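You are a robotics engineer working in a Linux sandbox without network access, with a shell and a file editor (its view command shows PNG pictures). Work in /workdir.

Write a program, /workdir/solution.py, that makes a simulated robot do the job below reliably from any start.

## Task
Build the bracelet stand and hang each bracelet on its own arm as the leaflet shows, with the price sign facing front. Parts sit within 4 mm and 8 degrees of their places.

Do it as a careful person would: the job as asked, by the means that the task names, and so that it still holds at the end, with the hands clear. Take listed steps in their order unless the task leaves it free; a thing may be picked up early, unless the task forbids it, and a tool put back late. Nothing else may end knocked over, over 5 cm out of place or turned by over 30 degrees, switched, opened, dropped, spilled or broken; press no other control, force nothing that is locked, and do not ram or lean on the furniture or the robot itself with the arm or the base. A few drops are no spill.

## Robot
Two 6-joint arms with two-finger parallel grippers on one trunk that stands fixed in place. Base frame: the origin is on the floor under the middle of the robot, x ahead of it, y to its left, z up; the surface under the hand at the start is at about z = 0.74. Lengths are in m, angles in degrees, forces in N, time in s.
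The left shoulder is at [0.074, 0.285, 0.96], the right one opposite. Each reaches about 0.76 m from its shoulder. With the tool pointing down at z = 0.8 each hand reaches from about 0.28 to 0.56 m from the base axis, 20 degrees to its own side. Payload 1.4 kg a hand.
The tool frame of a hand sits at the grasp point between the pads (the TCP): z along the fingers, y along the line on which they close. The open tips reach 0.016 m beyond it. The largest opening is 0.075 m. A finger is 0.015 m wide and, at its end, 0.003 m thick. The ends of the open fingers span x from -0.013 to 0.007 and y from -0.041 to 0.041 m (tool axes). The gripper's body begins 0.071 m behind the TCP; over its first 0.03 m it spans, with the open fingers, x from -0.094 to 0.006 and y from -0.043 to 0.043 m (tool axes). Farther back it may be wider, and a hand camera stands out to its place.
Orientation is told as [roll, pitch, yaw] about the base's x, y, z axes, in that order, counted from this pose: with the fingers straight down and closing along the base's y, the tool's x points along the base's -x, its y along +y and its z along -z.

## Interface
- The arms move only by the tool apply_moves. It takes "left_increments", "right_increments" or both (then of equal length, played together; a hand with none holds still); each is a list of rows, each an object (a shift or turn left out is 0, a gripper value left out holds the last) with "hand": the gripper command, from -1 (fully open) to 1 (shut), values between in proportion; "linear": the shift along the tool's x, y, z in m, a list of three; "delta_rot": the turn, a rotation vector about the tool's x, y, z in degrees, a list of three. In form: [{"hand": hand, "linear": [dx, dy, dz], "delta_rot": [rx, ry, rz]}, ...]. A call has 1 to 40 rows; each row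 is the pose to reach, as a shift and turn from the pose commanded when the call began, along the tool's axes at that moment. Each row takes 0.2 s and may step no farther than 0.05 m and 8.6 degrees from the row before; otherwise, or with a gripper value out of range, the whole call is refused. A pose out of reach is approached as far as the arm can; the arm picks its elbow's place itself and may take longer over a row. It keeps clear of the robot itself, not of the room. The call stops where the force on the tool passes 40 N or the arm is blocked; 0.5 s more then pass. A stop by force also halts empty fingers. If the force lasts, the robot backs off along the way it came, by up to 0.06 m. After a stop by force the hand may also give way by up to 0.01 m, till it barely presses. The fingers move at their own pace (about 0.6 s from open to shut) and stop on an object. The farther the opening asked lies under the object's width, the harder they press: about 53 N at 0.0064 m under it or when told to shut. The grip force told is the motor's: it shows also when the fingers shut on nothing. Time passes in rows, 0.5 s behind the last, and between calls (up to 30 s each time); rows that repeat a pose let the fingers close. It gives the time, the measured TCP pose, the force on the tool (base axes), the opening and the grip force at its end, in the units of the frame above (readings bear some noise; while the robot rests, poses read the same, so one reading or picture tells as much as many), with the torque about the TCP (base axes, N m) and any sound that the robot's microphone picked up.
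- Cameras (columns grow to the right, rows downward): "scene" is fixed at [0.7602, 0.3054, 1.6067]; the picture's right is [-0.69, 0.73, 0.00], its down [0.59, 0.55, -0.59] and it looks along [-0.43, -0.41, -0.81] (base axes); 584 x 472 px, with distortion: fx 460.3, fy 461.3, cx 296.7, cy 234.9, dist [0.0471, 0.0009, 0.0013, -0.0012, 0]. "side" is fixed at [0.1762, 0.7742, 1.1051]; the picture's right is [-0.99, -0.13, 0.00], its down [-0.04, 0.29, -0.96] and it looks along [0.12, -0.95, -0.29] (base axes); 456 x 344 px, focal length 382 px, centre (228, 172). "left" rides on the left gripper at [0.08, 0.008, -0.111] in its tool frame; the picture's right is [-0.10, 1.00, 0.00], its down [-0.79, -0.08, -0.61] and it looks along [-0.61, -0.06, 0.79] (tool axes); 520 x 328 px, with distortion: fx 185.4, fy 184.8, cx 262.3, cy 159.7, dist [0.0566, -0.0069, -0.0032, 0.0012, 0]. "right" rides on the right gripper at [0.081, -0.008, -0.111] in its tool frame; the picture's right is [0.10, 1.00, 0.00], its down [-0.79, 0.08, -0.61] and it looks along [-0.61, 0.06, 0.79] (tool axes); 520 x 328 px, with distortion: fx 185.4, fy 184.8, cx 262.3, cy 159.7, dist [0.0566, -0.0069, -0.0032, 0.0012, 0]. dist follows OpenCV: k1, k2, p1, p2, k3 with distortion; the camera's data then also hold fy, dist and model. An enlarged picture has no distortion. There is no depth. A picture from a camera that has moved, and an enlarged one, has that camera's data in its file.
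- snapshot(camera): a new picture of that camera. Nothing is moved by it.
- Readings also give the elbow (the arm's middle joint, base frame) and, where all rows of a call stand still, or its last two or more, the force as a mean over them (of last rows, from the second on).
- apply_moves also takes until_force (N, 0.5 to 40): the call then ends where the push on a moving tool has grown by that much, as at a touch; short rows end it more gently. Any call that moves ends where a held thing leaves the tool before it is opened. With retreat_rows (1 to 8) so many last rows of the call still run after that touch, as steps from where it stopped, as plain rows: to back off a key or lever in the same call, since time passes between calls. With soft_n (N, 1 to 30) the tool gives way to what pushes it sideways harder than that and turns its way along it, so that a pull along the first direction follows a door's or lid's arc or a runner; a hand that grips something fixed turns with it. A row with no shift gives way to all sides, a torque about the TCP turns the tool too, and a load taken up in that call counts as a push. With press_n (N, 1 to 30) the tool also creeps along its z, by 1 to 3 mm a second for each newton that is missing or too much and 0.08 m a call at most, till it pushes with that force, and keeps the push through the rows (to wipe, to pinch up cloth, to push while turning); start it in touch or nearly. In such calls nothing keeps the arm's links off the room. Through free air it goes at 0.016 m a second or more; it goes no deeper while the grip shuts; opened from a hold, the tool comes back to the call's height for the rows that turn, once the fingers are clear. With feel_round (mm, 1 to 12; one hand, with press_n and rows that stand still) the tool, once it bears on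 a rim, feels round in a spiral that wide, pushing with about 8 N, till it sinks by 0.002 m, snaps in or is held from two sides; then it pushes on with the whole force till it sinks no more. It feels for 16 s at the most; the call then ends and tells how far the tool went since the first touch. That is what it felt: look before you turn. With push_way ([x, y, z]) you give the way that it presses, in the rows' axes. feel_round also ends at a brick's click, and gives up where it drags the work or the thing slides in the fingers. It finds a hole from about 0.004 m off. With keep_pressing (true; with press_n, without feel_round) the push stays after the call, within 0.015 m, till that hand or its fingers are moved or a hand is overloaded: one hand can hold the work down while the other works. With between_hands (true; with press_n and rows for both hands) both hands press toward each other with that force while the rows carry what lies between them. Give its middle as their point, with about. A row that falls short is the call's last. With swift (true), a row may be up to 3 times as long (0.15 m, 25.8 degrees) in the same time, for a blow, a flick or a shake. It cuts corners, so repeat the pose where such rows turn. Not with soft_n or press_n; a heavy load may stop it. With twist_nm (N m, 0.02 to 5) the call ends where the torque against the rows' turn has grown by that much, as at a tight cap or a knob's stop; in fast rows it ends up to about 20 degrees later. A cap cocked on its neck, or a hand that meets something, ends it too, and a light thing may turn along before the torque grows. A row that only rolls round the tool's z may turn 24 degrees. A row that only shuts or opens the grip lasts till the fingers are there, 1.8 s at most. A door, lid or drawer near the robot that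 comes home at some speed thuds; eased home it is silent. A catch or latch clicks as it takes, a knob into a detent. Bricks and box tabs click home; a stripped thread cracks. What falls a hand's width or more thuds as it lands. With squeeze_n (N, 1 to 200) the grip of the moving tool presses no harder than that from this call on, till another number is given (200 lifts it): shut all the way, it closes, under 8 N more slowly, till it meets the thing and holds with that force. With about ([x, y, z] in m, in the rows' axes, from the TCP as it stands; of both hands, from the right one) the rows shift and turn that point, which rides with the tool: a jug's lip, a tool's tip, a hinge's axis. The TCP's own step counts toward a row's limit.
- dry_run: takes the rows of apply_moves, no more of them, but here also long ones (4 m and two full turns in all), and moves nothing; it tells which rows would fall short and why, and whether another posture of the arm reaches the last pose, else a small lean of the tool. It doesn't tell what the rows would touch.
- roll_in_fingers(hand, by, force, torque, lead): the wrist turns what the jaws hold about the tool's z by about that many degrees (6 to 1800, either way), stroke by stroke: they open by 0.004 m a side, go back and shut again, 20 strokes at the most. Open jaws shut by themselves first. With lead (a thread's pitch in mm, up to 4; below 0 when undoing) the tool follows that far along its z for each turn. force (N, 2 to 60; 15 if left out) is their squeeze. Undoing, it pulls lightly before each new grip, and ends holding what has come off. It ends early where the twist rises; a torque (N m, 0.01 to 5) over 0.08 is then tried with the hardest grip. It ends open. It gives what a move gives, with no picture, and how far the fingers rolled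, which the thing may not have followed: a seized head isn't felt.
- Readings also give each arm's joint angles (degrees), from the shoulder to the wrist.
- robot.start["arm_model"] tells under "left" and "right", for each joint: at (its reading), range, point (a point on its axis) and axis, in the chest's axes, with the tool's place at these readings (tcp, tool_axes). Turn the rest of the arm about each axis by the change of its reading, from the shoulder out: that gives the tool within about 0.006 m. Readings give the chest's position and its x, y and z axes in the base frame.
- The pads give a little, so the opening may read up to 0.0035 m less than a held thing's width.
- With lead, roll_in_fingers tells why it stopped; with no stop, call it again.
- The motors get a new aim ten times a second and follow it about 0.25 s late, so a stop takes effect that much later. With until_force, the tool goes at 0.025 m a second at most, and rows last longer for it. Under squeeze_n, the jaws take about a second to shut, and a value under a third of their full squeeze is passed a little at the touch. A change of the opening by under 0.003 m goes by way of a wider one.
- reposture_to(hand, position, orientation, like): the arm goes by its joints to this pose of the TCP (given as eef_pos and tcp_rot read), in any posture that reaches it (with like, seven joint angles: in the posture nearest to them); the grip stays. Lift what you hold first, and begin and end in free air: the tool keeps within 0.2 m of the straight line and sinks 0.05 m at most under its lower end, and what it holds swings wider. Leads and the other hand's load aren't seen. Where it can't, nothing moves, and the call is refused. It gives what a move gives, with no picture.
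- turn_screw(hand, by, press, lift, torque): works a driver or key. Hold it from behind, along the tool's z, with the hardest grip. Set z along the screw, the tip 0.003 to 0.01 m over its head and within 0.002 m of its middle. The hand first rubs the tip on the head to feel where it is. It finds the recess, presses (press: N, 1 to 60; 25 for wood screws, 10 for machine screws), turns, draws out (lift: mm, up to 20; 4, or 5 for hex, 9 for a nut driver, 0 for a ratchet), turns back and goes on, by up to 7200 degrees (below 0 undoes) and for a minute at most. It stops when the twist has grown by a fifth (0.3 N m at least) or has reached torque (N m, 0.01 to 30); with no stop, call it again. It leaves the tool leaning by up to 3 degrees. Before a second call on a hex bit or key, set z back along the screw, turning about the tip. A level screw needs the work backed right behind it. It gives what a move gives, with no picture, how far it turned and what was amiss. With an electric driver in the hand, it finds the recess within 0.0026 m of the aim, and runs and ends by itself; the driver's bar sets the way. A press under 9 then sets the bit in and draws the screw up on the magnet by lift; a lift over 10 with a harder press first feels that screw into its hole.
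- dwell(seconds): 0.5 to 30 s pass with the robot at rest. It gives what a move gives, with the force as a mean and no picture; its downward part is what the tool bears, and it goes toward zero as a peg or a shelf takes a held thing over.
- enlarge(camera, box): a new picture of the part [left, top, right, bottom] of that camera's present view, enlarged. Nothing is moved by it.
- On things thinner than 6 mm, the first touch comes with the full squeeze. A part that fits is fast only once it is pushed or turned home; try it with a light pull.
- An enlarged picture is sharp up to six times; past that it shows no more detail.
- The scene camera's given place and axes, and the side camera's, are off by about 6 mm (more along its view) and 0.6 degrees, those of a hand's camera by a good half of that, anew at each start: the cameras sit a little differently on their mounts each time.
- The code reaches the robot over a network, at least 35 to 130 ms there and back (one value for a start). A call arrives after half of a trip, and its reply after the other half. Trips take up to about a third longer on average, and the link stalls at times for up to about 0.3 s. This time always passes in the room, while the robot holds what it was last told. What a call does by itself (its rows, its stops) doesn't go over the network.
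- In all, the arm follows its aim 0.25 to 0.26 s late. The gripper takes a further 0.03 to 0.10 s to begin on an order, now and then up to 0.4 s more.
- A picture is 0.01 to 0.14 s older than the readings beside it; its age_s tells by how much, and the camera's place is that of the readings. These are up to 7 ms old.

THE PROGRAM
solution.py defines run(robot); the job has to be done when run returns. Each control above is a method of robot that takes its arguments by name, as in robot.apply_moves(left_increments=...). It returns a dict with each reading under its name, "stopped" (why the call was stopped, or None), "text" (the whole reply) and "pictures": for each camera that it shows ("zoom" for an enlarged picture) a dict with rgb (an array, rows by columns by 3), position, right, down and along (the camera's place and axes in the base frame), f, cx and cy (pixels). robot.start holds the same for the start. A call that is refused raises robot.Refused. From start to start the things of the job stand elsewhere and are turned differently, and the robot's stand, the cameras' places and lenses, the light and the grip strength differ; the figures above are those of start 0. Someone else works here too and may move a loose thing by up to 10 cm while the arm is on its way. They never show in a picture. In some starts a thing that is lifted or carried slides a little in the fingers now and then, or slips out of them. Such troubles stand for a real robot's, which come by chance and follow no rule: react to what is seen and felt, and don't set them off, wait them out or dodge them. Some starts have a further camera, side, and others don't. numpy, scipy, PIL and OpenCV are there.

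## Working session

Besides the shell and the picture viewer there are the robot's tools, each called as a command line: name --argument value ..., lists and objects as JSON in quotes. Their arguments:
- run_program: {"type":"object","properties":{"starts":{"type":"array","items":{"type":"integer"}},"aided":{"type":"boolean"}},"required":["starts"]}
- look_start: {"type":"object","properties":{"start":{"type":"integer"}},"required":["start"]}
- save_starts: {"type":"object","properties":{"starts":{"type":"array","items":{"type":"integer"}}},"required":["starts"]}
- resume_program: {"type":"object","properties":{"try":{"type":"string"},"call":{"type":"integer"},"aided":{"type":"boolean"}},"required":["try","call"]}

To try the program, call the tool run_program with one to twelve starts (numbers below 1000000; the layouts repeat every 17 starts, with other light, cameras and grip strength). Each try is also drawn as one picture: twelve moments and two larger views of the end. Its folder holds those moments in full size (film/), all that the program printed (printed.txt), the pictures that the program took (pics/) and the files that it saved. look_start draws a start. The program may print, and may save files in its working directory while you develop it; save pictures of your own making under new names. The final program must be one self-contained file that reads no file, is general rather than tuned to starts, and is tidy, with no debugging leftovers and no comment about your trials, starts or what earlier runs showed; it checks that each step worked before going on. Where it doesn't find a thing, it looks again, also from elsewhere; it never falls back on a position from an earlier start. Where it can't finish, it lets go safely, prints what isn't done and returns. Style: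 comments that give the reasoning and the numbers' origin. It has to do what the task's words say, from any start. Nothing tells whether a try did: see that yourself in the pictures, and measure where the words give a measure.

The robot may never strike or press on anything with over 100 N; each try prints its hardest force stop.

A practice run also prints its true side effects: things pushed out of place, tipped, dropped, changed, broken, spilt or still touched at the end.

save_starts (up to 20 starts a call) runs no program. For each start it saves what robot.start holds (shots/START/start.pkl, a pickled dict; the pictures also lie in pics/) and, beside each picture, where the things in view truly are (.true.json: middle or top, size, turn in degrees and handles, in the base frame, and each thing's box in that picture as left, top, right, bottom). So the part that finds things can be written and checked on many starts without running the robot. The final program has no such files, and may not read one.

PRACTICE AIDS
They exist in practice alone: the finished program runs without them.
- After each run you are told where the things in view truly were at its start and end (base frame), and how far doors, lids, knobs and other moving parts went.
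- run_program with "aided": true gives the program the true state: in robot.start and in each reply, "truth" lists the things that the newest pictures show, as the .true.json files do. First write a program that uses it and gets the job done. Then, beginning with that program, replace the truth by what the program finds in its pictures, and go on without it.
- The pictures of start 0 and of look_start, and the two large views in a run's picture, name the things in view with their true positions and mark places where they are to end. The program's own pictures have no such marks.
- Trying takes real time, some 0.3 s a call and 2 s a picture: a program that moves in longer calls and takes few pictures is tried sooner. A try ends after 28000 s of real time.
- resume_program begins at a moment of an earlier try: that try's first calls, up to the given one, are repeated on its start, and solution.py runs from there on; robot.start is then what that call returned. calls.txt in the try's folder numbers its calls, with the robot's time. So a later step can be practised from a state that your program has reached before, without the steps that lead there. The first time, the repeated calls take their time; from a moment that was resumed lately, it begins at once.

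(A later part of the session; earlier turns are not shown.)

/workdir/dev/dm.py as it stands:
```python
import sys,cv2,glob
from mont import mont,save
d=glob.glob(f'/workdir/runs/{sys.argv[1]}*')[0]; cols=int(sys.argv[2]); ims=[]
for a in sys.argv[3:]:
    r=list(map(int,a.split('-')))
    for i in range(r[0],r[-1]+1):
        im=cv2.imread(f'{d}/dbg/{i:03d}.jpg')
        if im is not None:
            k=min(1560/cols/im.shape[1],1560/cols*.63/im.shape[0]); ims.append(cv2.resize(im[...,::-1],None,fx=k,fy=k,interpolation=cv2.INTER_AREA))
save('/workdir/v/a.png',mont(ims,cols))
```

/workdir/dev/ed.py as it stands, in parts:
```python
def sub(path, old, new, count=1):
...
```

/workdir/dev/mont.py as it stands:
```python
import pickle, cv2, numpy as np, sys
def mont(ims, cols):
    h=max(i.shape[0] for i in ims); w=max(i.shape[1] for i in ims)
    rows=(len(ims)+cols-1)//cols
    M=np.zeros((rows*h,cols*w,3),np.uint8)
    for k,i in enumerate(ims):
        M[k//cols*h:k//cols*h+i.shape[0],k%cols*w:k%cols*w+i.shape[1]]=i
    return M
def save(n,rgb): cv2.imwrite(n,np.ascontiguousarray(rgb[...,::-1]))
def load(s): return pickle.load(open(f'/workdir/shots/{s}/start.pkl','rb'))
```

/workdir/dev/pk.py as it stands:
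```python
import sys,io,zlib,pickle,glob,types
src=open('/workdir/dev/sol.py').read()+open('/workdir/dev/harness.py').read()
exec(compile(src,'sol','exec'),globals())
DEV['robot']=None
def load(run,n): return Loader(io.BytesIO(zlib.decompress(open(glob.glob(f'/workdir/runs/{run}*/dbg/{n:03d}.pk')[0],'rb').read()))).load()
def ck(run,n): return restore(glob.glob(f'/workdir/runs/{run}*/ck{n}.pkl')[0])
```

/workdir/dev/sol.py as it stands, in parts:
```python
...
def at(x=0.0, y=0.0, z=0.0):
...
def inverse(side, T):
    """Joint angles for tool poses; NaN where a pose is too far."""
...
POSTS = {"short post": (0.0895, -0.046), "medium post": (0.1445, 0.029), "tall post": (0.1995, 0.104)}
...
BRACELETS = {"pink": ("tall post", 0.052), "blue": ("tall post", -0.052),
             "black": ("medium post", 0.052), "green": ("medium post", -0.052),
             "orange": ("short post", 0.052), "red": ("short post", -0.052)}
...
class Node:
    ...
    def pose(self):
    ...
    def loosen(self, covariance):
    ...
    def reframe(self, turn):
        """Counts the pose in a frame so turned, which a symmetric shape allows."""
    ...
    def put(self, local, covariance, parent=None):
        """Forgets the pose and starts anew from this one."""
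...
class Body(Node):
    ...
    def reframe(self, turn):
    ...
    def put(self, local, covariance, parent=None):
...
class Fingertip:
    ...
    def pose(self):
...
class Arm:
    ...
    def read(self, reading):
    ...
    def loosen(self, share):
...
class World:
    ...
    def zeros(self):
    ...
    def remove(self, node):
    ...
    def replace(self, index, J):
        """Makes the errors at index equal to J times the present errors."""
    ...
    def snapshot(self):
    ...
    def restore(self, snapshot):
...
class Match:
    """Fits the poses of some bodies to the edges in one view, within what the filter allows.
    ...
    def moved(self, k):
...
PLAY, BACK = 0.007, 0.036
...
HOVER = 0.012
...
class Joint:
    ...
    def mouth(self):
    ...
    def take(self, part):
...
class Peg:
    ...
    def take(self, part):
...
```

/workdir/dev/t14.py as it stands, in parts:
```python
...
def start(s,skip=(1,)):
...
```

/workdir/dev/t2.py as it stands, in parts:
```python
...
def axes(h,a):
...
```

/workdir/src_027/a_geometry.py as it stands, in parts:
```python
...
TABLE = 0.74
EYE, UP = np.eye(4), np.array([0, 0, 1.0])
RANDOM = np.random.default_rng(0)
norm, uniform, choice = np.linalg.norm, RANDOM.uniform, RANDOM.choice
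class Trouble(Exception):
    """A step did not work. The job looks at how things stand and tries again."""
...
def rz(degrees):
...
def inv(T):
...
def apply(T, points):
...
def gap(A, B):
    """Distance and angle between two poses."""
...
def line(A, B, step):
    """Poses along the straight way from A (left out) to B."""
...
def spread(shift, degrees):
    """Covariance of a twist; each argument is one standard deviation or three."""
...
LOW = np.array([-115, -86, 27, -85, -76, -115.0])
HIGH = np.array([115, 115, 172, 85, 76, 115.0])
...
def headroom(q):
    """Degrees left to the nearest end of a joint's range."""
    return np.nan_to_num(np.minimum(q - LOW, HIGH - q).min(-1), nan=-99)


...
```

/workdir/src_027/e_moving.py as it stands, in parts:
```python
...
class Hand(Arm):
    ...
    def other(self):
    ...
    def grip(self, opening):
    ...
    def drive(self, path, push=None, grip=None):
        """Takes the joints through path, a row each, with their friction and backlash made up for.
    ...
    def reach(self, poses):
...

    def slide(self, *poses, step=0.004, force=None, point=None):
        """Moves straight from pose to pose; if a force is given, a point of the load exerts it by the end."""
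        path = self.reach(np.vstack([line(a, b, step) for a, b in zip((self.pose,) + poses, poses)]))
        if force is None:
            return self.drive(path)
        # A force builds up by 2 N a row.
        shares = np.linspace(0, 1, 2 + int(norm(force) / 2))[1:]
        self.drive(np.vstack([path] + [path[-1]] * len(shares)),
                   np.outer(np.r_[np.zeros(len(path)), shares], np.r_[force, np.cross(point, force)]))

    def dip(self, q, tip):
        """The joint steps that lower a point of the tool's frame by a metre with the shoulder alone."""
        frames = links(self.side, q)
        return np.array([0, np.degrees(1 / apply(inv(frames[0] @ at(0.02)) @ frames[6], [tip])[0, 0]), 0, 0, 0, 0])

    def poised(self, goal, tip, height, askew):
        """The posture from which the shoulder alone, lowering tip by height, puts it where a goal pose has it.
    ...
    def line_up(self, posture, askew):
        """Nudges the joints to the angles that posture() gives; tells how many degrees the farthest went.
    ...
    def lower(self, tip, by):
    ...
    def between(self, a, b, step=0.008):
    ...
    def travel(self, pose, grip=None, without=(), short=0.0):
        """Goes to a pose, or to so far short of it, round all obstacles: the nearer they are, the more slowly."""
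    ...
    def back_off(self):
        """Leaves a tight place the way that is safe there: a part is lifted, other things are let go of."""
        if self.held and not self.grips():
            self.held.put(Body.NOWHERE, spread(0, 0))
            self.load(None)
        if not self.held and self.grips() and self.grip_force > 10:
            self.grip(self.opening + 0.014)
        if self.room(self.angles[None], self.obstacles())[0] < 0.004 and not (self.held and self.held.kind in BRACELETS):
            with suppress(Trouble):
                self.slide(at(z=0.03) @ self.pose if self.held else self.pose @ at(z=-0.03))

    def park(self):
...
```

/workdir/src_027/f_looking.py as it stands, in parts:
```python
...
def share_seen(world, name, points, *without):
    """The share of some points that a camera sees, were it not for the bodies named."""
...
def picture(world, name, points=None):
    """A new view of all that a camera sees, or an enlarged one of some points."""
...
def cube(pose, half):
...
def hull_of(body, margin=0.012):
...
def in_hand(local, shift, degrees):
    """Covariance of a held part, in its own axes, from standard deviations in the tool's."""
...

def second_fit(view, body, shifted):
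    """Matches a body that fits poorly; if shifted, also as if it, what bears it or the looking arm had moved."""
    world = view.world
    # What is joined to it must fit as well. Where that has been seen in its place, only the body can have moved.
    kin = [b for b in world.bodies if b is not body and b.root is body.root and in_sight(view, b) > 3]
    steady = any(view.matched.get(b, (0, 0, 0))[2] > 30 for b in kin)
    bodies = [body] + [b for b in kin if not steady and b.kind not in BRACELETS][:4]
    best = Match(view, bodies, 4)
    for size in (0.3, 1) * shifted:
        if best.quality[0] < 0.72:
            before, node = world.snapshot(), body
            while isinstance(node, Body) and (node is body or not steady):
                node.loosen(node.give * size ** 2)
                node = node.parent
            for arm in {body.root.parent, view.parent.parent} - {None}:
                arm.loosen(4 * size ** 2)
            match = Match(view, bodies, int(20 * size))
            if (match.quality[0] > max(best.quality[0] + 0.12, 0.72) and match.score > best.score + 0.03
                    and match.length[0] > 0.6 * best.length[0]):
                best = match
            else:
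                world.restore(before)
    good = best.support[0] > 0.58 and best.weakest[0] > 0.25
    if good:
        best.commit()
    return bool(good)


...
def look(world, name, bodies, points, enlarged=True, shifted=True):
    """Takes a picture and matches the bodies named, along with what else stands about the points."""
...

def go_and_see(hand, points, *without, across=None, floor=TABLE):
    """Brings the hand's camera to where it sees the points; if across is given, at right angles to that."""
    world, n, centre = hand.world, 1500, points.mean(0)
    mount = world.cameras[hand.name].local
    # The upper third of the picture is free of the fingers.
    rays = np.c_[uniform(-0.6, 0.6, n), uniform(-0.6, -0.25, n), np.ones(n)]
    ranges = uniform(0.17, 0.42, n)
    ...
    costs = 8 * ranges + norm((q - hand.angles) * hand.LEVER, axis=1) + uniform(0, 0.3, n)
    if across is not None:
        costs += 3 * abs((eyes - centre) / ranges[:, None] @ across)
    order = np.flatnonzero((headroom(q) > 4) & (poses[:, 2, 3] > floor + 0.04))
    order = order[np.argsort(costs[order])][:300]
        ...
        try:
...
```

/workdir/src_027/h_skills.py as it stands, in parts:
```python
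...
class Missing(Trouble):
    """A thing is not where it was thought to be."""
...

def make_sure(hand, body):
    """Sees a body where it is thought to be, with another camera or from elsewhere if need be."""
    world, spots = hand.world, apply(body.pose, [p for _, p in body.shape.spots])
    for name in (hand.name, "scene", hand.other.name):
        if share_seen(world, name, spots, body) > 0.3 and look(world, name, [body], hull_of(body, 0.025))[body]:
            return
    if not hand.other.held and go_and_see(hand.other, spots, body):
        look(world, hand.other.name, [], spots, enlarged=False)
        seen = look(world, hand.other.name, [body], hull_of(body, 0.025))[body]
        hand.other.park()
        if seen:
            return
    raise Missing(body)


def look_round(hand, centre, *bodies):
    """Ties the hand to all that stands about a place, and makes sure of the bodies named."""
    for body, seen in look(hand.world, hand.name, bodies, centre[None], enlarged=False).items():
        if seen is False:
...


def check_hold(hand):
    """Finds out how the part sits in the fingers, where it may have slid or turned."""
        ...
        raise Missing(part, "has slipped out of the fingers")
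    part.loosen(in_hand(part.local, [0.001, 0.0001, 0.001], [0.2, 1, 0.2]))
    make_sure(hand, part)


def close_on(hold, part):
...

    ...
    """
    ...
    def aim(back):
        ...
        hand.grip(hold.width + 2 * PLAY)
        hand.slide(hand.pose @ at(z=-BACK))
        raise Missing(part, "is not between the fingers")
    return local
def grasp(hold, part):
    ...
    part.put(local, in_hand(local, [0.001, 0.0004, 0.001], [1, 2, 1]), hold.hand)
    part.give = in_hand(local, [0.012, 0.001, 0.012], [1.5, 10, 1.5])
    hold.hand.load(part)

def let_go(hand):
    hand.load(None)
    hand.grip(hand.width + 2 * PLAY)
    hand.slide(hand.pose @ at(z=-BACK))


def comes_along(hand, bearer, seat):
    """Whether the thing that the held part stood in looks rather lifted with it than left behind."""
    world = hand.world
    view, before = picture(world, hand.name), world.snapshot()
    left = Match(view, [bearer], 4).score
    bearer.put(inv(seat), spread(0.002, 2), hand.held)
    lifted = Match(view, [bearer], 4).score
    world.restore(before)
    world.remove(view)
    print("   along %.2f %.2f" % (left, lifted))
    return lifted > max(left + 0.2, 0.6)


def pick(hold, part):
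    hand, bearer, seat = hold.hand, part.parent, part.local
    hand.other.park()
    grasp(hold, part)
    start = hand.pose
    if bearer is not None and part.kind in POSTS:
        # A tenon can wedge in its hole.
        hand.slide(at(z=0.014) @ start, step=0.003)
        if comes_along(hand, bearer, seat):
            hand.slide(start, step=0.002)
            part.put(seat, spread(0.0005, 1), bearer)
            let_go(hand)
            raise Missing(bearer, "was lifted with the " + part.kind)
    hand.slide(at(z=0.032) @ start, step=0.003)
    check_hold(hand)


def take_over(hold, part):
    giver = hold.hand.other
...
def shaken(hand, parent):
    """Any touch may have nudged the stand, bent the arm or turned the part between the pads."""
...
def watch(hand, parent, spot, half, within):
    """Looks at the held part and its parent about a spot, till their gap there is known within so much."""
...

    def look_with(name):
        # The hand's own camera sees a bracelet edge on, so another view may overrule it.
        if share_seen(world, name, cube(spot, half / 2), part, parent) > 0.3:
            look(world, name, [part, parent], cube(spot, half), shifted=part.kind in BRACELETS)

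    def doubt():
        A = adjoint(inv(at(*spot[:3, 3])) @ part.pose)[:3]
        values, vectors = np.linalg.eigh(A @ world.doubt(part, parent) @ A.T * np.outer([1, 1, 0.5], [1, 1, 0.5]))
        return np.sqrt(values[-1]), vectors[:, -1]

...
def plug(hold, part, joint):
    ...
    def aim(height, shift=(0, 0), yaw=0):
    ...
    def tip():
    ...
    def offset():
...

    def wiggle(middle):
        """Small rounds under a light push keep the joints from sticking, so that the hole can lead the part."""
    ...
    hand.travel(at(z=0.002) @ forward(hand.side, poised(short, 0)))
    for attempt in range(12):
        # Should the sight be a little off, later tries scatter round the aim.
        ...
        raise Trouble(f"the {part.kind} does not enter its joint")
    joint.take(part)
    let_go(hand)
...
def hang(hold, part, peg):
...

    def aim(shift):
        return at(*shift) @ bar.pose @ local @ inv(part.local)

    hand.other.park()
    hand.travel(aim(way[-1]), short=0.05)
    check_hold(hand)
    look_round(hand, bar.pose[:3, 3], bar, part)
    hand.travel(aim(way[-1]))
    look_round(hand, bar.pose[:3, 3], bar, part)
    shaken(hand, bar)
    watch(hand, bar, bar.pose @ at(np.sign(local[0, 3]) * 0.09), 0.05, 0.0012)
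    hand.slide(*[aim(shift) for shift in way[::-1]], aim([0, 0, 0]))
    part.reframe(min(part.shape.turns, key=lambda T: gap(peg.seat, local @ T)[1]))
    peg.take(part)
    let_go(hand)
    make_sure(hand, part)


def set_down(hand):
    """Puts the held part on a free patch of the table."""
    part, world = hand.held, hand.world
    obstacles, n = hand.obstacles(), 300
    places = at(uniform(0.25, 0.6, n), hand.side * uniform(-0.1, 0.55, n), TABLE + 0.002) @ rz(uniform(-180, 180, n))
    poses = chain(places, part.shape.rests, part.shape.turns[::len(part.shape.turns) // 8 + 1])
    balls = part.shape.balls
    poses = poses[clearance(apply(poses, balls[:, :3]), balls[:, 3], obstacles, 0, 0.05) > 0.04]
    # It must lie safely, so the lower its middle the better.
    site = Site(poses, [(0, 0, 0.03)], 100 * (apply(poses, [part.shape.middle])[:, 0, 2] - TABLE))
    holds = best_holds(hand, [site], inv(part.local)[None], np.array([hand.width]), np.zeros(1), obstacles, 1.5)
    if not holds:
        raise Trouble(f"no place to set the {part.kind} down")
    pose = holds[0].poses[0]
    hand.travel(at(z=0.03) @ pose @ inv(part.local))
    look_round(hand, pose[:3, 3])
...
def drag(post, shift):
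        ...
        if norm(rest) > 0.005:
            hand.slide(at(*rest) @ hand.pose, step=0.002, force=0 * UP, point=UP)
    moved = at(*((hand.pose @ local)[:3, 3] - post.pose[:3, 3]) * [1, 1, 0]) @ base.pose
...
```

```bash
cd /workdir/dev; export OMP_NUM_THREADS=1 OPENBLAS_NUM_THREADS=1; python - <<'EOF'
from pk import *
import re
m=pickle.load(open('/workdir/shots/0/start.pkl','rb'))['arm_model']['left']
print([ (j['range']) for j in m['joints']] if 'joints' in m else m)
for run in (17,22,23,25,26,28):
    L=open(f'/workdir/runs/027_start{run}/log.txt').read().split('\n')
    for i,l in enumerate(L):
        if l.startswith('RECOVER') and ('reach' in l or 'body' in l) and not (run==17 and i>500):
            n=int(l.split()[1]); job,*_=ck(f'027_start{run}',n)
            print('==',run,l); print('\n'.join(x[:130] for x in L[i-4:i] if 'Trying' not in x))
            for h in job.hands:
                if h.name in l: print('   q',h.angles,'back',inverse(h.side,h.pose@at(z=-BACK)),'held',h.held and h.held.kind)
EOF
```

```text
{'at': [47.24, 22.84, 0.0, 80.94, 76.05, 90.56, 46.4], 'range': [[-148.0, 173.0], [-88.0, 118.0], [0.0, 0.0], [2.0, 175.0], [-88.0, 88.0], [2.0, 178.0], [-118.0, 118.0]], 'point': [[0.06, 0.3, -0.0409], [0.0736, 0.2853, 0.0], [0.0736, 0.2853, 0.0], [0.1431, 0.2101, 0.2433], [0.3144, 0.0249, 0.2433], [0.3414, -0.0043, 0.1694], [0.3149, 0.0249, 0.134]], 'axis': [[0.0, 0.0, -1.0], [0.7342, 0.6789, 0.0], [0.0, 0.0, 0.0], [0.7342, 0.6789, 0.0], [0.7342, 0.6789, 0.0], [0.6789, -0.7342, 0.0031], [-0.0093, -0.0044, 0.9999]], 'slides': [False, False, False, False, False, False, False], 'tcp': [0.2721, 0.0261, 0.0026], 'tool_axes': [[-0.9999, 0.0147, -0.0093], [0.0146, 0.9999, 0.0045], [0.0093, 0.0044, -0.9999]]}
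== 17 RECOVER 256 right arm: pose out of reach
  >> 255 apply_moves ['head pan, tilt: [-13.6, 65.3]']
  slide c255 miss [-8.4  0.4 -0.1] 1.7 deg Fz 0 w 23.0 
  >> 256 apply_moves ['head pan, tilt: [-13.6, 65.3]']
   q [ 37.2  59.4  76.2  80.8  14.6 -28.4] back [ 38.3  60.9  66.1  89.7  13.9 -27.4] held None
== 22 RECOVER 513 right arm: pose out of reach
  slide c510 miss [2.5 3.1 7.1] 1.5 deg Fz -0 w 25.3 
  p156 c511 right f320 green True 0.82/0.75/89 moved 2.9/0.3 +0/1
  slide c512 miss [ 0.7  0.6 -2.1] 0.5 deg Fz -2 w 25.3 
   q [58.8 66.9 35.4 73.9  3.6 37.1] back [59.  68.1 25.  83.2  3.6 37.3] held green
== 23 RECOVER 428 the right arm would meet the robot's body
  slide c427 miss [ 0.  -0.4  0.7] 0.1 deg Fz -1 w 2.1 kg 0.10
   wiggled [0.4 0.  5.8]
  >> 428 dry_run ["right hand would fall short: row 5, 6, 7, 8, 9 (row 5: the arm would meet the robot's body; short by 0.004 m an
   q [ 65.8  24.8 118.5  11.7 -11.2 -22.5] back [ 64.7  17.8 119.7  17.7 -11.7 -23.6] held sign
== 25 RECOVER 183 left arm: pose out of reach
   offset [ 0.  -1.8 31.5]
    nudge [ 42.  68. -57.   0. 106.   0.] [  61.   61. -106.   50.   97.   -9.]
   lowered [-0.2  0.8 17.8]
   q [-26.7  58.1  28.5  57.3  32.   58.8] back [-24.6  52.3  33.5  59.3  33.2  60.8] held bar
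== 26 RECOVER 389 left arm: pose out of reach
  p123 c388 right f191  +2/4
  p124 c389 right f497 pink False 0.00/0.00/0 moved 1.1/0.1; bar True 0.94/0.83/50 moved 1.2/0.1 +1/2
   doubt 1.52
   q [-53.4  60.1  31.2  60.3 -45.6 -53.1] back [-56.3  58.5  28.8  66.9 -46.9 -56.8] held pink
== 28 RECOVER 476 right arm: pose out of reach
   doubt 0.81
  >> 474 dry_run ['every row is in reach']
  slide c475 miss [-2.1  0.4  4.2] 0.3 deg Fz -1 w 10.3 kg 0.29
   q [ 12.2  62.6  33.8  84.  -12.2  18.1] back [ 11.4   nan   nan   nan -12.2  17.2] held None
== 28 RECOVER 491 right arm: pose out of reach
hang c487 t1086 cpu118 right cost 3.3 at [-3.4  0.4 43.7] black
  p176 c490 right f290 black True 0.94/0.78/54 moved 9.1/11.8 +2/2
  p177 c491 right f191 bar True 0.97/0.91/58 moved 0.9/0.7; black True 1.00/1.00/33 moved 0.1/0.2 +3/6
   q [43.2 52.4 41.  63.7 17.  39.7] back [44.4 49.8 38.5 69.2 17.5 40.9] held black
```

```bash
cd /workdir; sed -n 303,345p runs/027_start18/log.txt | grep -v nudge | cut -c1-150; cd dev; python dm.py 027_start18 4 68-75
```

```text
pick c293 t662 cpu20 right cost 0.2 at [ 72.3   0.  124. ] tall post
  p62 c295 right f191 tall post True 0.98/0.90/91 moved 2.2/1.0 +1/1
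  p63 c297 right f272 tall post True 1.00/1.00/228 moved 2.4/0.5 +1/1
  slide c298 miss [-0.   0.4 -1.6] 0.3 deg Fz 1 w 37.6 
  p64 c299 right f237 tall post True 1.00/1.00/147 moved 0.3/0.1 +1/1
  slide c300 miss [ 0.5 -0.  -0.3] 0.2 deg Fz 0 w 37.6 
  slide c302 miss [ 2.1 -0.   4.3] 0.4 deg Fz -0 w 23.4 kg 0.53
   along 0.79 0.52
  slide c304 miss [ 3.7 -0.1  3.9] 0.4 deg Fz 0 w 23.4 kg 0.33
  p65 c305 right f208 tall post True 1.00/1.00/110 moved 0.3/0.2 
plug c305 t688 cpu20 right cost 0.0 at [ 72.9  -0.3 123.2] tall post
  p66 c308 right f208 tall post True 0.98/0.88/107 moved 0.3/0.3 +1/1
  p67 c309 right f191 base True 0.99/0.96/93 moved 0.9/0.2; tall post True 0.97/0.87/101 moved 0.1/0.2 +1/1
  p68 c311 right f1049 tall post True 0.97/0.93/269 moved 0.5/0.5; base True 0.91/0.72/214 moved 5.4/0.3 +1/1
  p69 c312 scene f2574 tall post False 0.00/0.00/0 moved 1.1/0.2; base True 0.95/0.85/202 moved 1.0/0.2 +1/1
go_and_see c312 t702 cpu21 left tall post base
  p70 c314 left f191  +3/3
  p71 c315 left f814 tall post True 0.71/0.43/341 moved 0.5/0.3; base True 0.92/0.88/165 moved 0.3/0.1 +0/1
   doubt 0.27
   offset [ 3.  -3.8 34.9]
  p72 c323 right f1017 tall post True 0.97/0.93/214 moved 0.1/0.2; base True 0.92/0.76/192 moved 2.0/0.2 +1/1
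   doubt 0.29
   offset [ 2.8 -5.7 29.7]
   lowered [ 1.7 -1.3 21.8]
  slide c328 miss [1.3 1.8 4.8] 0.6 deg Fz -1 w 23.4 kg 0.43
   wiggled [ 1.9 -1.1 21.6]
  p73 c330 right f1017 tall post True 0.98/0.96/215 moved 0.6/0.2; base True 0.96/0.92/192 moved 0.5/0.0 +1/1
  p74 c331 left f815 tall post True 0.75/0.52/361 moved 1.7/0.4; base True 0.93/0.90/153 moved 1.1/0.2 +0/1
   doubt 0.27
   offset [ 4.3 -4.1 29.3]
```

View /workdir/v/a.png

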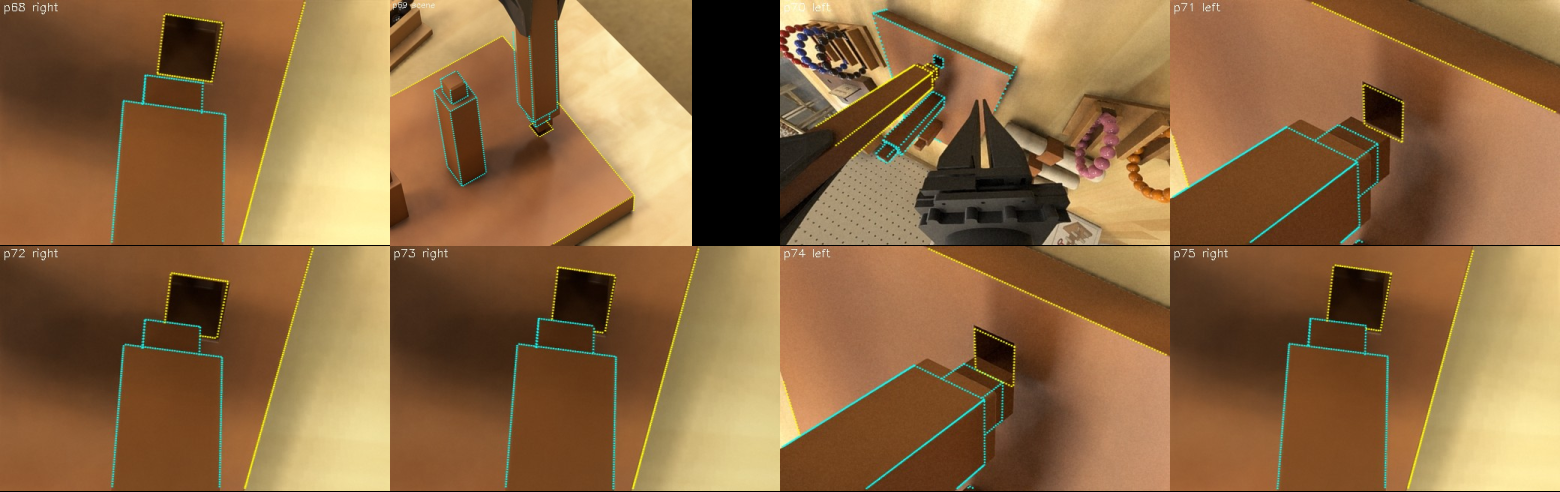

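```bash
cd /workdir; python - <<'EOF'
import glob,re
for d in sorted(glob.glob('runs/02[0-7]*')):
    try: L=open(d+'/log.txt').read().split('\n')
    except: continue
    out=[]
    for i,l in enumerate(L):
        if l.startswith('pick') and 'post' in l and 'short' not in l:
            S=[x for x in L[i+1:i+14]]
            k=next((j for j,x in enumerate(S) if x.startswith(('plug','RECOV','take'))),14)
            m=[re.findall(r'-?\d+\.\d*',x)[2] for x in S[:k] if 'slide' in x and 'kg' in x]
            a=[x.split()[1:] for x in S[:k] if 'along' in x]
            out.append(f"{l.split()[-2]} {m} {a[0] if a else ''}")
    print(d[5:],' | '.join(out).replace("'",""))
EOF
grep -l "rack" runs/02[0-6]*/printed.txt
```

```text
021_start3 tall [-1.7]  | medium [-0.3] 
021_start4 tall [2.1]  | medium [1.1] 
021_start9 tall [0.1] 
022_start2 tall [0.2]  | medium [-0.2] 
022_start4 tall [2.3]  | medium [1.4] 
022_start9 tall [0.4]  | medium [1.3] 
023_start2 
023_start9 
024_start4 
025_start0 
025_start3 
025_start4 
025_start9 
026_start0 tall []  | tall []  | tall []  | tall [4.5]  | tall [0.1] 
026_start3 tall [-0.9]  | medium [-1.] 
026_start4 tall [1.]  | medium [2.] 
026_start9 tall [-7.2]  | medium []  | medium [] 
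027_start17 tall [-1.4] [0.87, 0.90] | medium [] 
027_start18 medium [-2.3, -1.2] [0.77, 0.81] | tall [-2.3, 3.1] [0.75, 0.97] | tall [4.3, 3.9] [0.79, 0.52]
027_start19 tall [0.4, 0.6] [0.84, 0.96] | medium [0.5, 1.3] [0.85, 0.79]
027_start22 tall [-0.6, 0.2] [0.75, 0.68] | medium [-0.9, 3.2] [0.60, 0.83] | medium [0.1, -0.2] [0.78, 0.86]
027_start23 tall [-1.2, -0.5] [0.78, 0.95] | medium [1.5, 0.4] [0.77, 0.77]
027_start24 tall [-1.4, 1.9] [0.00, 0.07] | medium [0.5, -0.4] [0.77, 0.84]
027_start25 tall [2.1, -0.5] [0.96, 0.35] | medium [0.6, 0.7] [0.71, 0.75]
027_start26 tall [-0.5, 2.1] [0.36, 0.96] | tall [-0.4, 0.4] [0.80, 0.93] | medium [0.7, -0.] [0.81, 0.97]
027_start27 tall [-0.2, -0.9] [0.81, 0.89] | medium [-0.5, 0.1] [0.87, 0.84]
027_start28 medium [1., 0.1] [0.83, 0.55] | tall [1., 2.3] [0.00, 0.06]
```

```bash
cd /workdir; grep -n "pick.*tall" runs/026_start9/log.txt; n=$(grep -n "pick.*tall" runs/026_start9/log.txt | head -1 | cut -d: -f1); sed -n "$n,+22p" runs/026_start9/log.txt | grep -v nudge | cut -c1-160; cat runs/026_start9/printed.txt | cut -c1-600; cd dev; python dm.py 026_start9 4 1-8
```

```text
31:pick c43 t117 cpu11 right cost 0.2 at [ 69.2  -0.  142.2] tall post
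pick c43 t117 cpu11 right cost 0.2 at [ 69.2  -0.  142.2] tall post
  p4 c46 right f191 tall post True 0.96/0.81/79 moved 8.9/8.9 +1/1
  p5 c48 right f278 tall post True 0.89/0.69/226 moved 5.6/1.2 
  slide c49 miss [-0.9 -0.6 -1.7] 0.2 deg Fz -1 w 38.0 
  p6 c50 right f254 tall post True 0.91/0.81/160 moved 0.5/0.2 
  slide c51 miss [ 0.3 -0.3  1.7] 0.2 deg Fz -1 w 38.0 
  slide c53 miss [-5.7 -0.8 -7.2] 1.0 deg Fz -2 w 23.2 kg 1.60
  p7 c54 right f231 tall post True 0.91/0.75/149 moved 1.3/0.5 
plug c54 t146 cpu12 right cost 0.1 at [ 71.   -0.3 144.3] tall post
  p8 c57 right f235 tall post True 0.92/0.83/150 moved 0.5/0.3 
  p9 c58 right f191 base True 0.65/0.30/103 moved 6.3/0.8; tall post True 0.96/0.87/123 moved 0.1/0.1 +1/1
   strut [  0.3 -40.6 329.1] [ 0.  -0.3]
  p10 c60 right f1133 tall post True 0.99/0.97/229 moved 1.6/0.5; base True 0.74/0.28/153 moved 2.3/0.3 
  p11 c61 scene f3000 tall post True 0.96/0.89/208 moved 3.4/0.3; base True 0.74/0.25/239 moved 1.0/0.2 
   doubt 0.28
   offset [ 0.6  7.9 42.5]
[c633 p142 the tall post does not enter its joint] [c730 p180 right arm: pose out of reach] tall:152 [c918 p234 no grasp brings the medium post to its place] [c919 p234 no grasp brings the medium post to its place] [c970 p243 no grasp brings the medium post to its place] [c1026 p255 the medium post is not in its place] [c1076 p264 no grasp brings the medium post to its place] [c1125 p273 no grasp brings the medium post to its place] [c1174 p282 no grasp brings the medium post to its place] | calls 1229 cpu 162
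```

View /workdir/v/a.png

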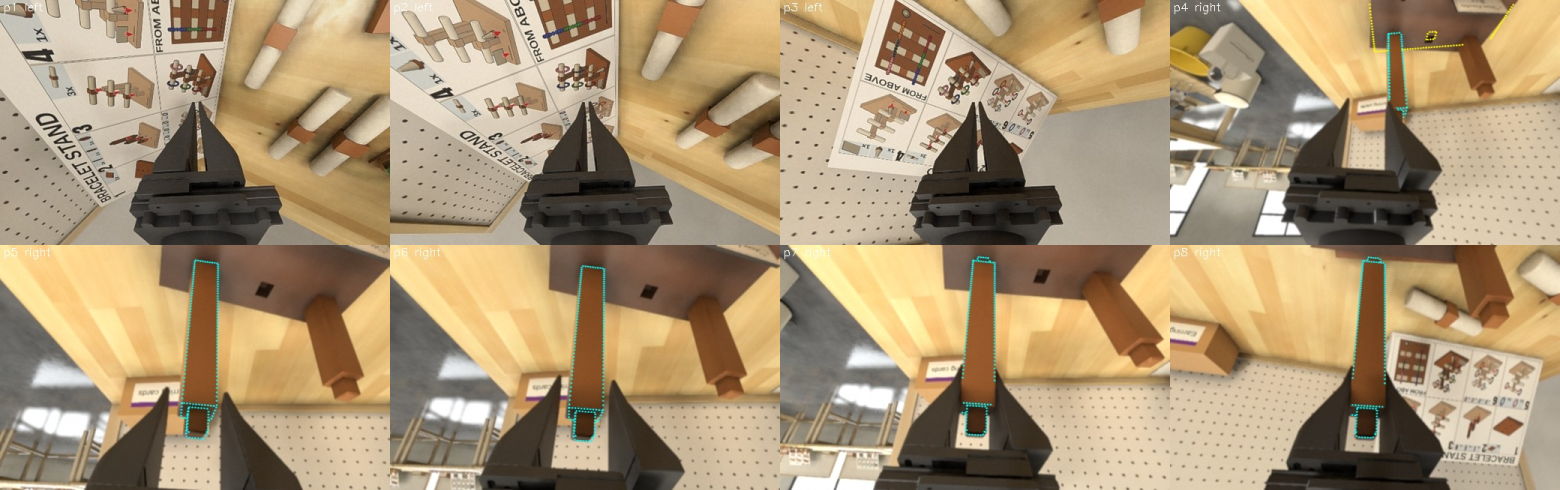

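```bash
cd /workdir/dev; python - <<'EOF'
from ed import sub, between
# --- headroom: the elbow's last degrees are worth little
sub('a_geometry.py','''    """Degrees left to the nearest end of a joint's range."""
    return np.nan_to_num(np.minimum(q - LOW, HIGH - q).min(-1), nan=-99)''',
'''    """Degrees left to the nearest end of a joint's range; those of a nearly stretched elbow give little reach."""
    return np.nan_to_num(np.minimum((q - LOW) * [1, 1, 0.5, 1, 1, 1], HIGH - q).min(-1), nan=-99)''')
# --- slide with a push all along, and a retreat that goes as far as it can
between('e_moving.py','    def slide(self','    def dip(self','''    def slide(self, *poses, step=0.004, press=None, point=UP):
        """Moves straight from pose to pose. In touch, a point of the load presses down with so many N."""
        path = self.reach(np.vstack([line(a, b, step) for a, b in zip((self.pose,) + poses, poses)]))
        if press is None:
            return self.drive(path)
        # The force builds up by 2 N a row.
        path = np.vstack([path] + [path[-1]] * int(press / 2))
        self.drive(path, np.outer(np.minimum(2 + 2 * np.arange(len(path)), press), np.r_[-UP, np.cross(UP, point)]))

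    def withdraw(self, pose):
        """Slides toward a pose for as far as the joints allow."""
        poses = line(self.pose, pose, 0.003)
        poses = poses[np.minimum.accumulate(headroom(inverse(self.side, poses))) > -1.9]
        if len(poses):
            self.slide(poses[-1])

''')
sub('e_moving.py','''            with suppress(Trouble):
                self.slide(at(z=0.03) @ self.pose if self.held else self.pose @ at(z=-0.03))''',
'''            with suppress(Trouble):
                self.withdraw(at(z=0.03) @ self.pose if self.held else self.pose @ at(z=-0.03))''')
# --- rings seen edge on
sub('f_looking.py','''def second_fit(view, body, shifted):''','''def edge_on(camera, body):
    """Whether a camera sees a bracelet from its own plane, where a shift by a whole bead goes unnoticed."""
    ray = (inv(body.pose) @ camera.pose)[:3, 3]
    return body.kind in BRACELETS and abs(ray[1]) < 0.25 * norm(ray)


def second_fit(view, body, shifted):''')
sub('f_looking.py','''    best = Match(view, bodies, 4)
    for size in (0.3, 1) * shifted:''','''    tries = 12 if body.kind in BRACELETS else 4
    best = Match(view, bodies, tries)
    for size in (0.3, 1) * (shifted and not edge_on(view, body)):''')
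sub('f_looking.py','match = Match(view, bodies, int(20 * size))','match = Match(view, bodies, int(5 * tries * size))')
sub('f_looking.py','''def go_and_see(hand, points, *without, across=None, floor=TABLE):
    """Brings the hand's camera to where it sees the points; if across is given, at right angles to that."""''',
'''def go_and_see(hand, points, *without, across=np.zeros((3, 1)), floor=TABLE):
    """Brings the hand's camera to where it sees the points, best at right angles to the columns of across."""''')
sub('f_looking.py','''    if across is not None:
        costs += 3 * abs((eyes - centre) / ranges[:, None] @ across)
''','''    costs += 3 * norm((eyes - centre) / ranges[:, None] @ across, axis=1)
''')
between('h_skills.py','def make_sure(','def look_round','''def make_sure(hand, body):
    """Sees a body where it is thought to be, with another camera or from elsewhere if need be."""
    world, spots = hand.world, apply(body.pose, [p for _, p in body.shape.spots])
    face_on = body.kind in BRACELETS and body.parent in world.arms
    for name in (hand.name, "scene", hand.other.name):
        if share_seen(world, name, spots, body) > 0.3 and not (face_on and edge_on(world.cameras[name], body)):
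            if look(world, name, [body], hull_of(body, 0.025))[body]:
                return
    if not hand.other.held and go_and_see(hand.other, spots, body, across=body.pose[:3, [0, 2]] * face_on):
        look(world, hand.other.name, [], spots, enlarged=False)
        seen = look(world, hand.other.name, [body], hull_of(body, 0.025))[body]
        hand.other.park()
        if seen:
            return
    raise Missing(body)


''')
sub('h_skills.py','''    part.loosen(in_hand(part.local, [0.001, 0.0001, 0.001], [0.2, 1, 0.2]))
    make_sure(hand, part)''','''    # It slides mostly downward, which the hand's own camera may not notice.
    down = np.r_[hand.pose[2, :3] * [0.003, 0, 0.003] @ part.local[:3, :3], 0, 0, 0]
    part.loosen(in_hand(part.local, [0.001, 0.0001, 0.001], [0.2, 1, 0.2]) + np.outer(down, down))
    make_sure(hand, part)''')
sub('h_skills.py','''        hand.slide(hand.pose @ at(z=-BACK))
        raise''','''        hand.withdraw(hand.pose @ at(z=-BACK))
        raise''')
sub('h_skills.py','''    hand.grip(hand.width + 2 * PLAY)
    hand.slide(hand.pose @ at(z=-BACK))''','''    hand.grip(hand.width + 2 * PLAY)
    hand.withdraw(hand.pose @ at(z=-BACK))''')
sub('h_skills.py','''    part.give = in_hand(local, [0.012, 0.001, 0.012], [1.5, 10, 1.5])
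''','''    part.give = in_hand(local, [0.012, 0.001, 0.012], [1.5, 10, 1.5]) + spread(0, [0, 8 * (part.kind in BRACELETS), 0])
''')
between('h_skills.py','def comes_along(','def take_over','''def comes_along(hand, bearer, seat):
    """Whether the thing that the held part stood in has been lifted with it."""
    world = hand.world
    view, before = picture(world, hand.name), world.snapshot()
    bearer.loosen(spread([0.003, 0.003, 0.015], 2))
    match = Match(view, [bearer], 12)
    risen = (view.pose @ match.moved(0) @ seat - bearer.pose @ seat)[2, 3]
    world.restore(before)
    world.remove(view)
    print("   along %.2f %.1f" % (match.score, risen * 1e3))
    return match.score > 0.6 and risen > 0.014


def pick(hold, part):
    hand, bearer, seat, way = hold.hand, part.parent, part.local, origin(part).way
    hand.other.park()
    grasp(hold, part)
    start = hand.pose
    hand.slide(*[at(*shift) @ start for shift in way], step=0.003)
    # A tenon can wedge in its hole.
    if bearer is not None and part.kind in POSTS and comes_along(hand, bearer, seat):
        hand.slide(start, step=0.002)
        part.put(seat, spread(0.0005, 1), bearer)
        let_go(hand)
        raise Missing(bearer, "was lifted with the " + part.kind)
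    check_hold(hand)


''')
between('h_skills.py','    def look_with(name):','    def doubt():','''    def look_with(name):
        before = part.local
        if share_seen(world, name, cube(spot, half / 2), part, parent) > 0.3:
            look(world, name, [part, parent], cube(spot, half), shifted=name != hand.name)
            # What the hand's own camera told is void if the part turns out to sit otherwise.
            if gap(before, part.local)[0] > 0.003 and name != hand.name:
                look_with(hand.name)

''')
sub('h_skills.py','return np.sqrt(values[-1]), vectors[:, -1]','return np.sqrt(values[-1]), vectors[:, -1:]')
between('h_skills.py','    def wiggle(middle):','    hand.other.park()\n    hand.travel(aim(depth + HOVER + 0.004)','''    def wiggle(target, goal):
        """Circles about a target under a light, growing push, till the part is down to a goal height.

        The circling keeps the joints from sticking, so that the hole can lead the part. The arm skids off
        what it presses on, so each round is shifted by what the last one missed.
        """
        middle = target
        for count in range(7):
            if offset()[2] > goal:
                height = min(offset()[2], depth) - 0.001
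                circle = [aim(height, middle + 0.0014 * rz(a)[:2, 0], 2 * askew * rz(a)[1, 0]) for a in range(45, 720, 60)]
                hand.slide(*circle, aim(height, middle), press=0.6 + 0.3 * count, point=joint.mouth[:3, 3])
                middle = np.clip(middle + 0.7 * (target - offset()[:2]), -0.006, 0.006)
                print("   wiggled", offset() * 1e3)
        return offset()[2] <= goal

    def enter(shift):
        shaken(hand, parent)
        for _ in range(2):
            watch(hand, parent, joint.mouth @ at(z=HOVER / 2), half, 0.0005)
            print("   offset", offset() * 1e3)
            if hand.line_up(lambda: poised(shift, askew), askew) < 0.5:
                break
        hand.lower(tip(), offset()[2] - depth + 0.005)
        print("   lowered", offset() * 1e3)
        return wiggle(shift, depth - 0.0035)

    def sink():
        for _ in range(2):
            for newtons in (0, 4, 8):
                if offset()[2] > 0.001:
                    hand.slide(aim(-0.002, offset()[:2] / 2), step=0.002, press=newtons, point=joint.mouth[:3, 3])
                    print("   pushed", newtons, offset() * 1e3)
            shaken(hand, parent)
            watch(hand, parent, joint.mouth, half, 0.001)
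            print("   offset", offset() * 1e3)
            if offset()[2] < 0.0025:
                return True
            wiggle(offset()[:2] / 2, offset()[2] - 0.002)
        return False

''')
between('h_skills.py','    for attempt in range(12):','    joint.take(part)','''    for attempt in range(6):
        # Should the sight be a little off, later tries scatter round the aim.
        if enter(short + RANDOM.normal(0, 0.0002 * attempt, 2)) and sink():
            break
        hand.slide(aim(depth + 0.003, offset()[:2]), aim(depth + HOVER), step=0.002)
        check_hold(hand)
    else:
        raise Missing(part, "does not enter its joint")
''')
between('h_skills.py','    def aim(shift):\n        return at(*shift) @ bar.pose','def set_down','''    def aim(shift):
        return at(*shift) @ bar.pose @ local @ inv(part.local)

    def miss():
        """How far the ring is from where it is to be let go, in the bar's axes."""
        return (inv(bar.pose) @ part.pose - local)[:3, 3]

    hand.other.park()
    hand.travel(aim(way[-1]), short=0.05)
    check_hold(hand)
    look_round(hand, bar.pose[:3, 3], bar, part)
    hand.travel(aim(way[-1]))
    look_round(hand, bar.pose[:3, 3], bar, part)
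    check_hold(hand)
    shaken(hand, bar)
    watch(hand, bar, bar.pose @ at(np.sign(local[0, 3]) * 0.09), 0.05, 0.0012)
    hand.slide(*[aim(shift) for shift in way[::-1]])
    shaken(hand, bar)
    watch(hand, bar, part.pose, 0.045, 0.0015)
    print("   threaded", miss() * 1e3)
    if norm(miss() - way[0]) > 0.013:
        raise Trouble(f"the {part.kind} bracelet has not slipped onto its bar")
    for count in range(5):
        if not count or abs(miss()[0]) > 0.001:
            hand.slide(aim([0, 0, 0]), step=0.002)
            print("   placed", miss() * 1e3)
    part.reframe(min(part.shape.turns, key=lambda T: gap(peg.seat, local @ T)[1]))
    peg.take(part)
    let_go(hand)
    make_sure(hand, part)


''')
sub('h_skills.py','hand.slide(at(*rest) @ hand.pose, step=0.002, force=0 * UP, point=UP)','hand.slide(at(*rest) @ hand.pose, step=0.002, press=0)')
EOF
grep -n "force=" ../src/*.py
```

```text
(no output)
```

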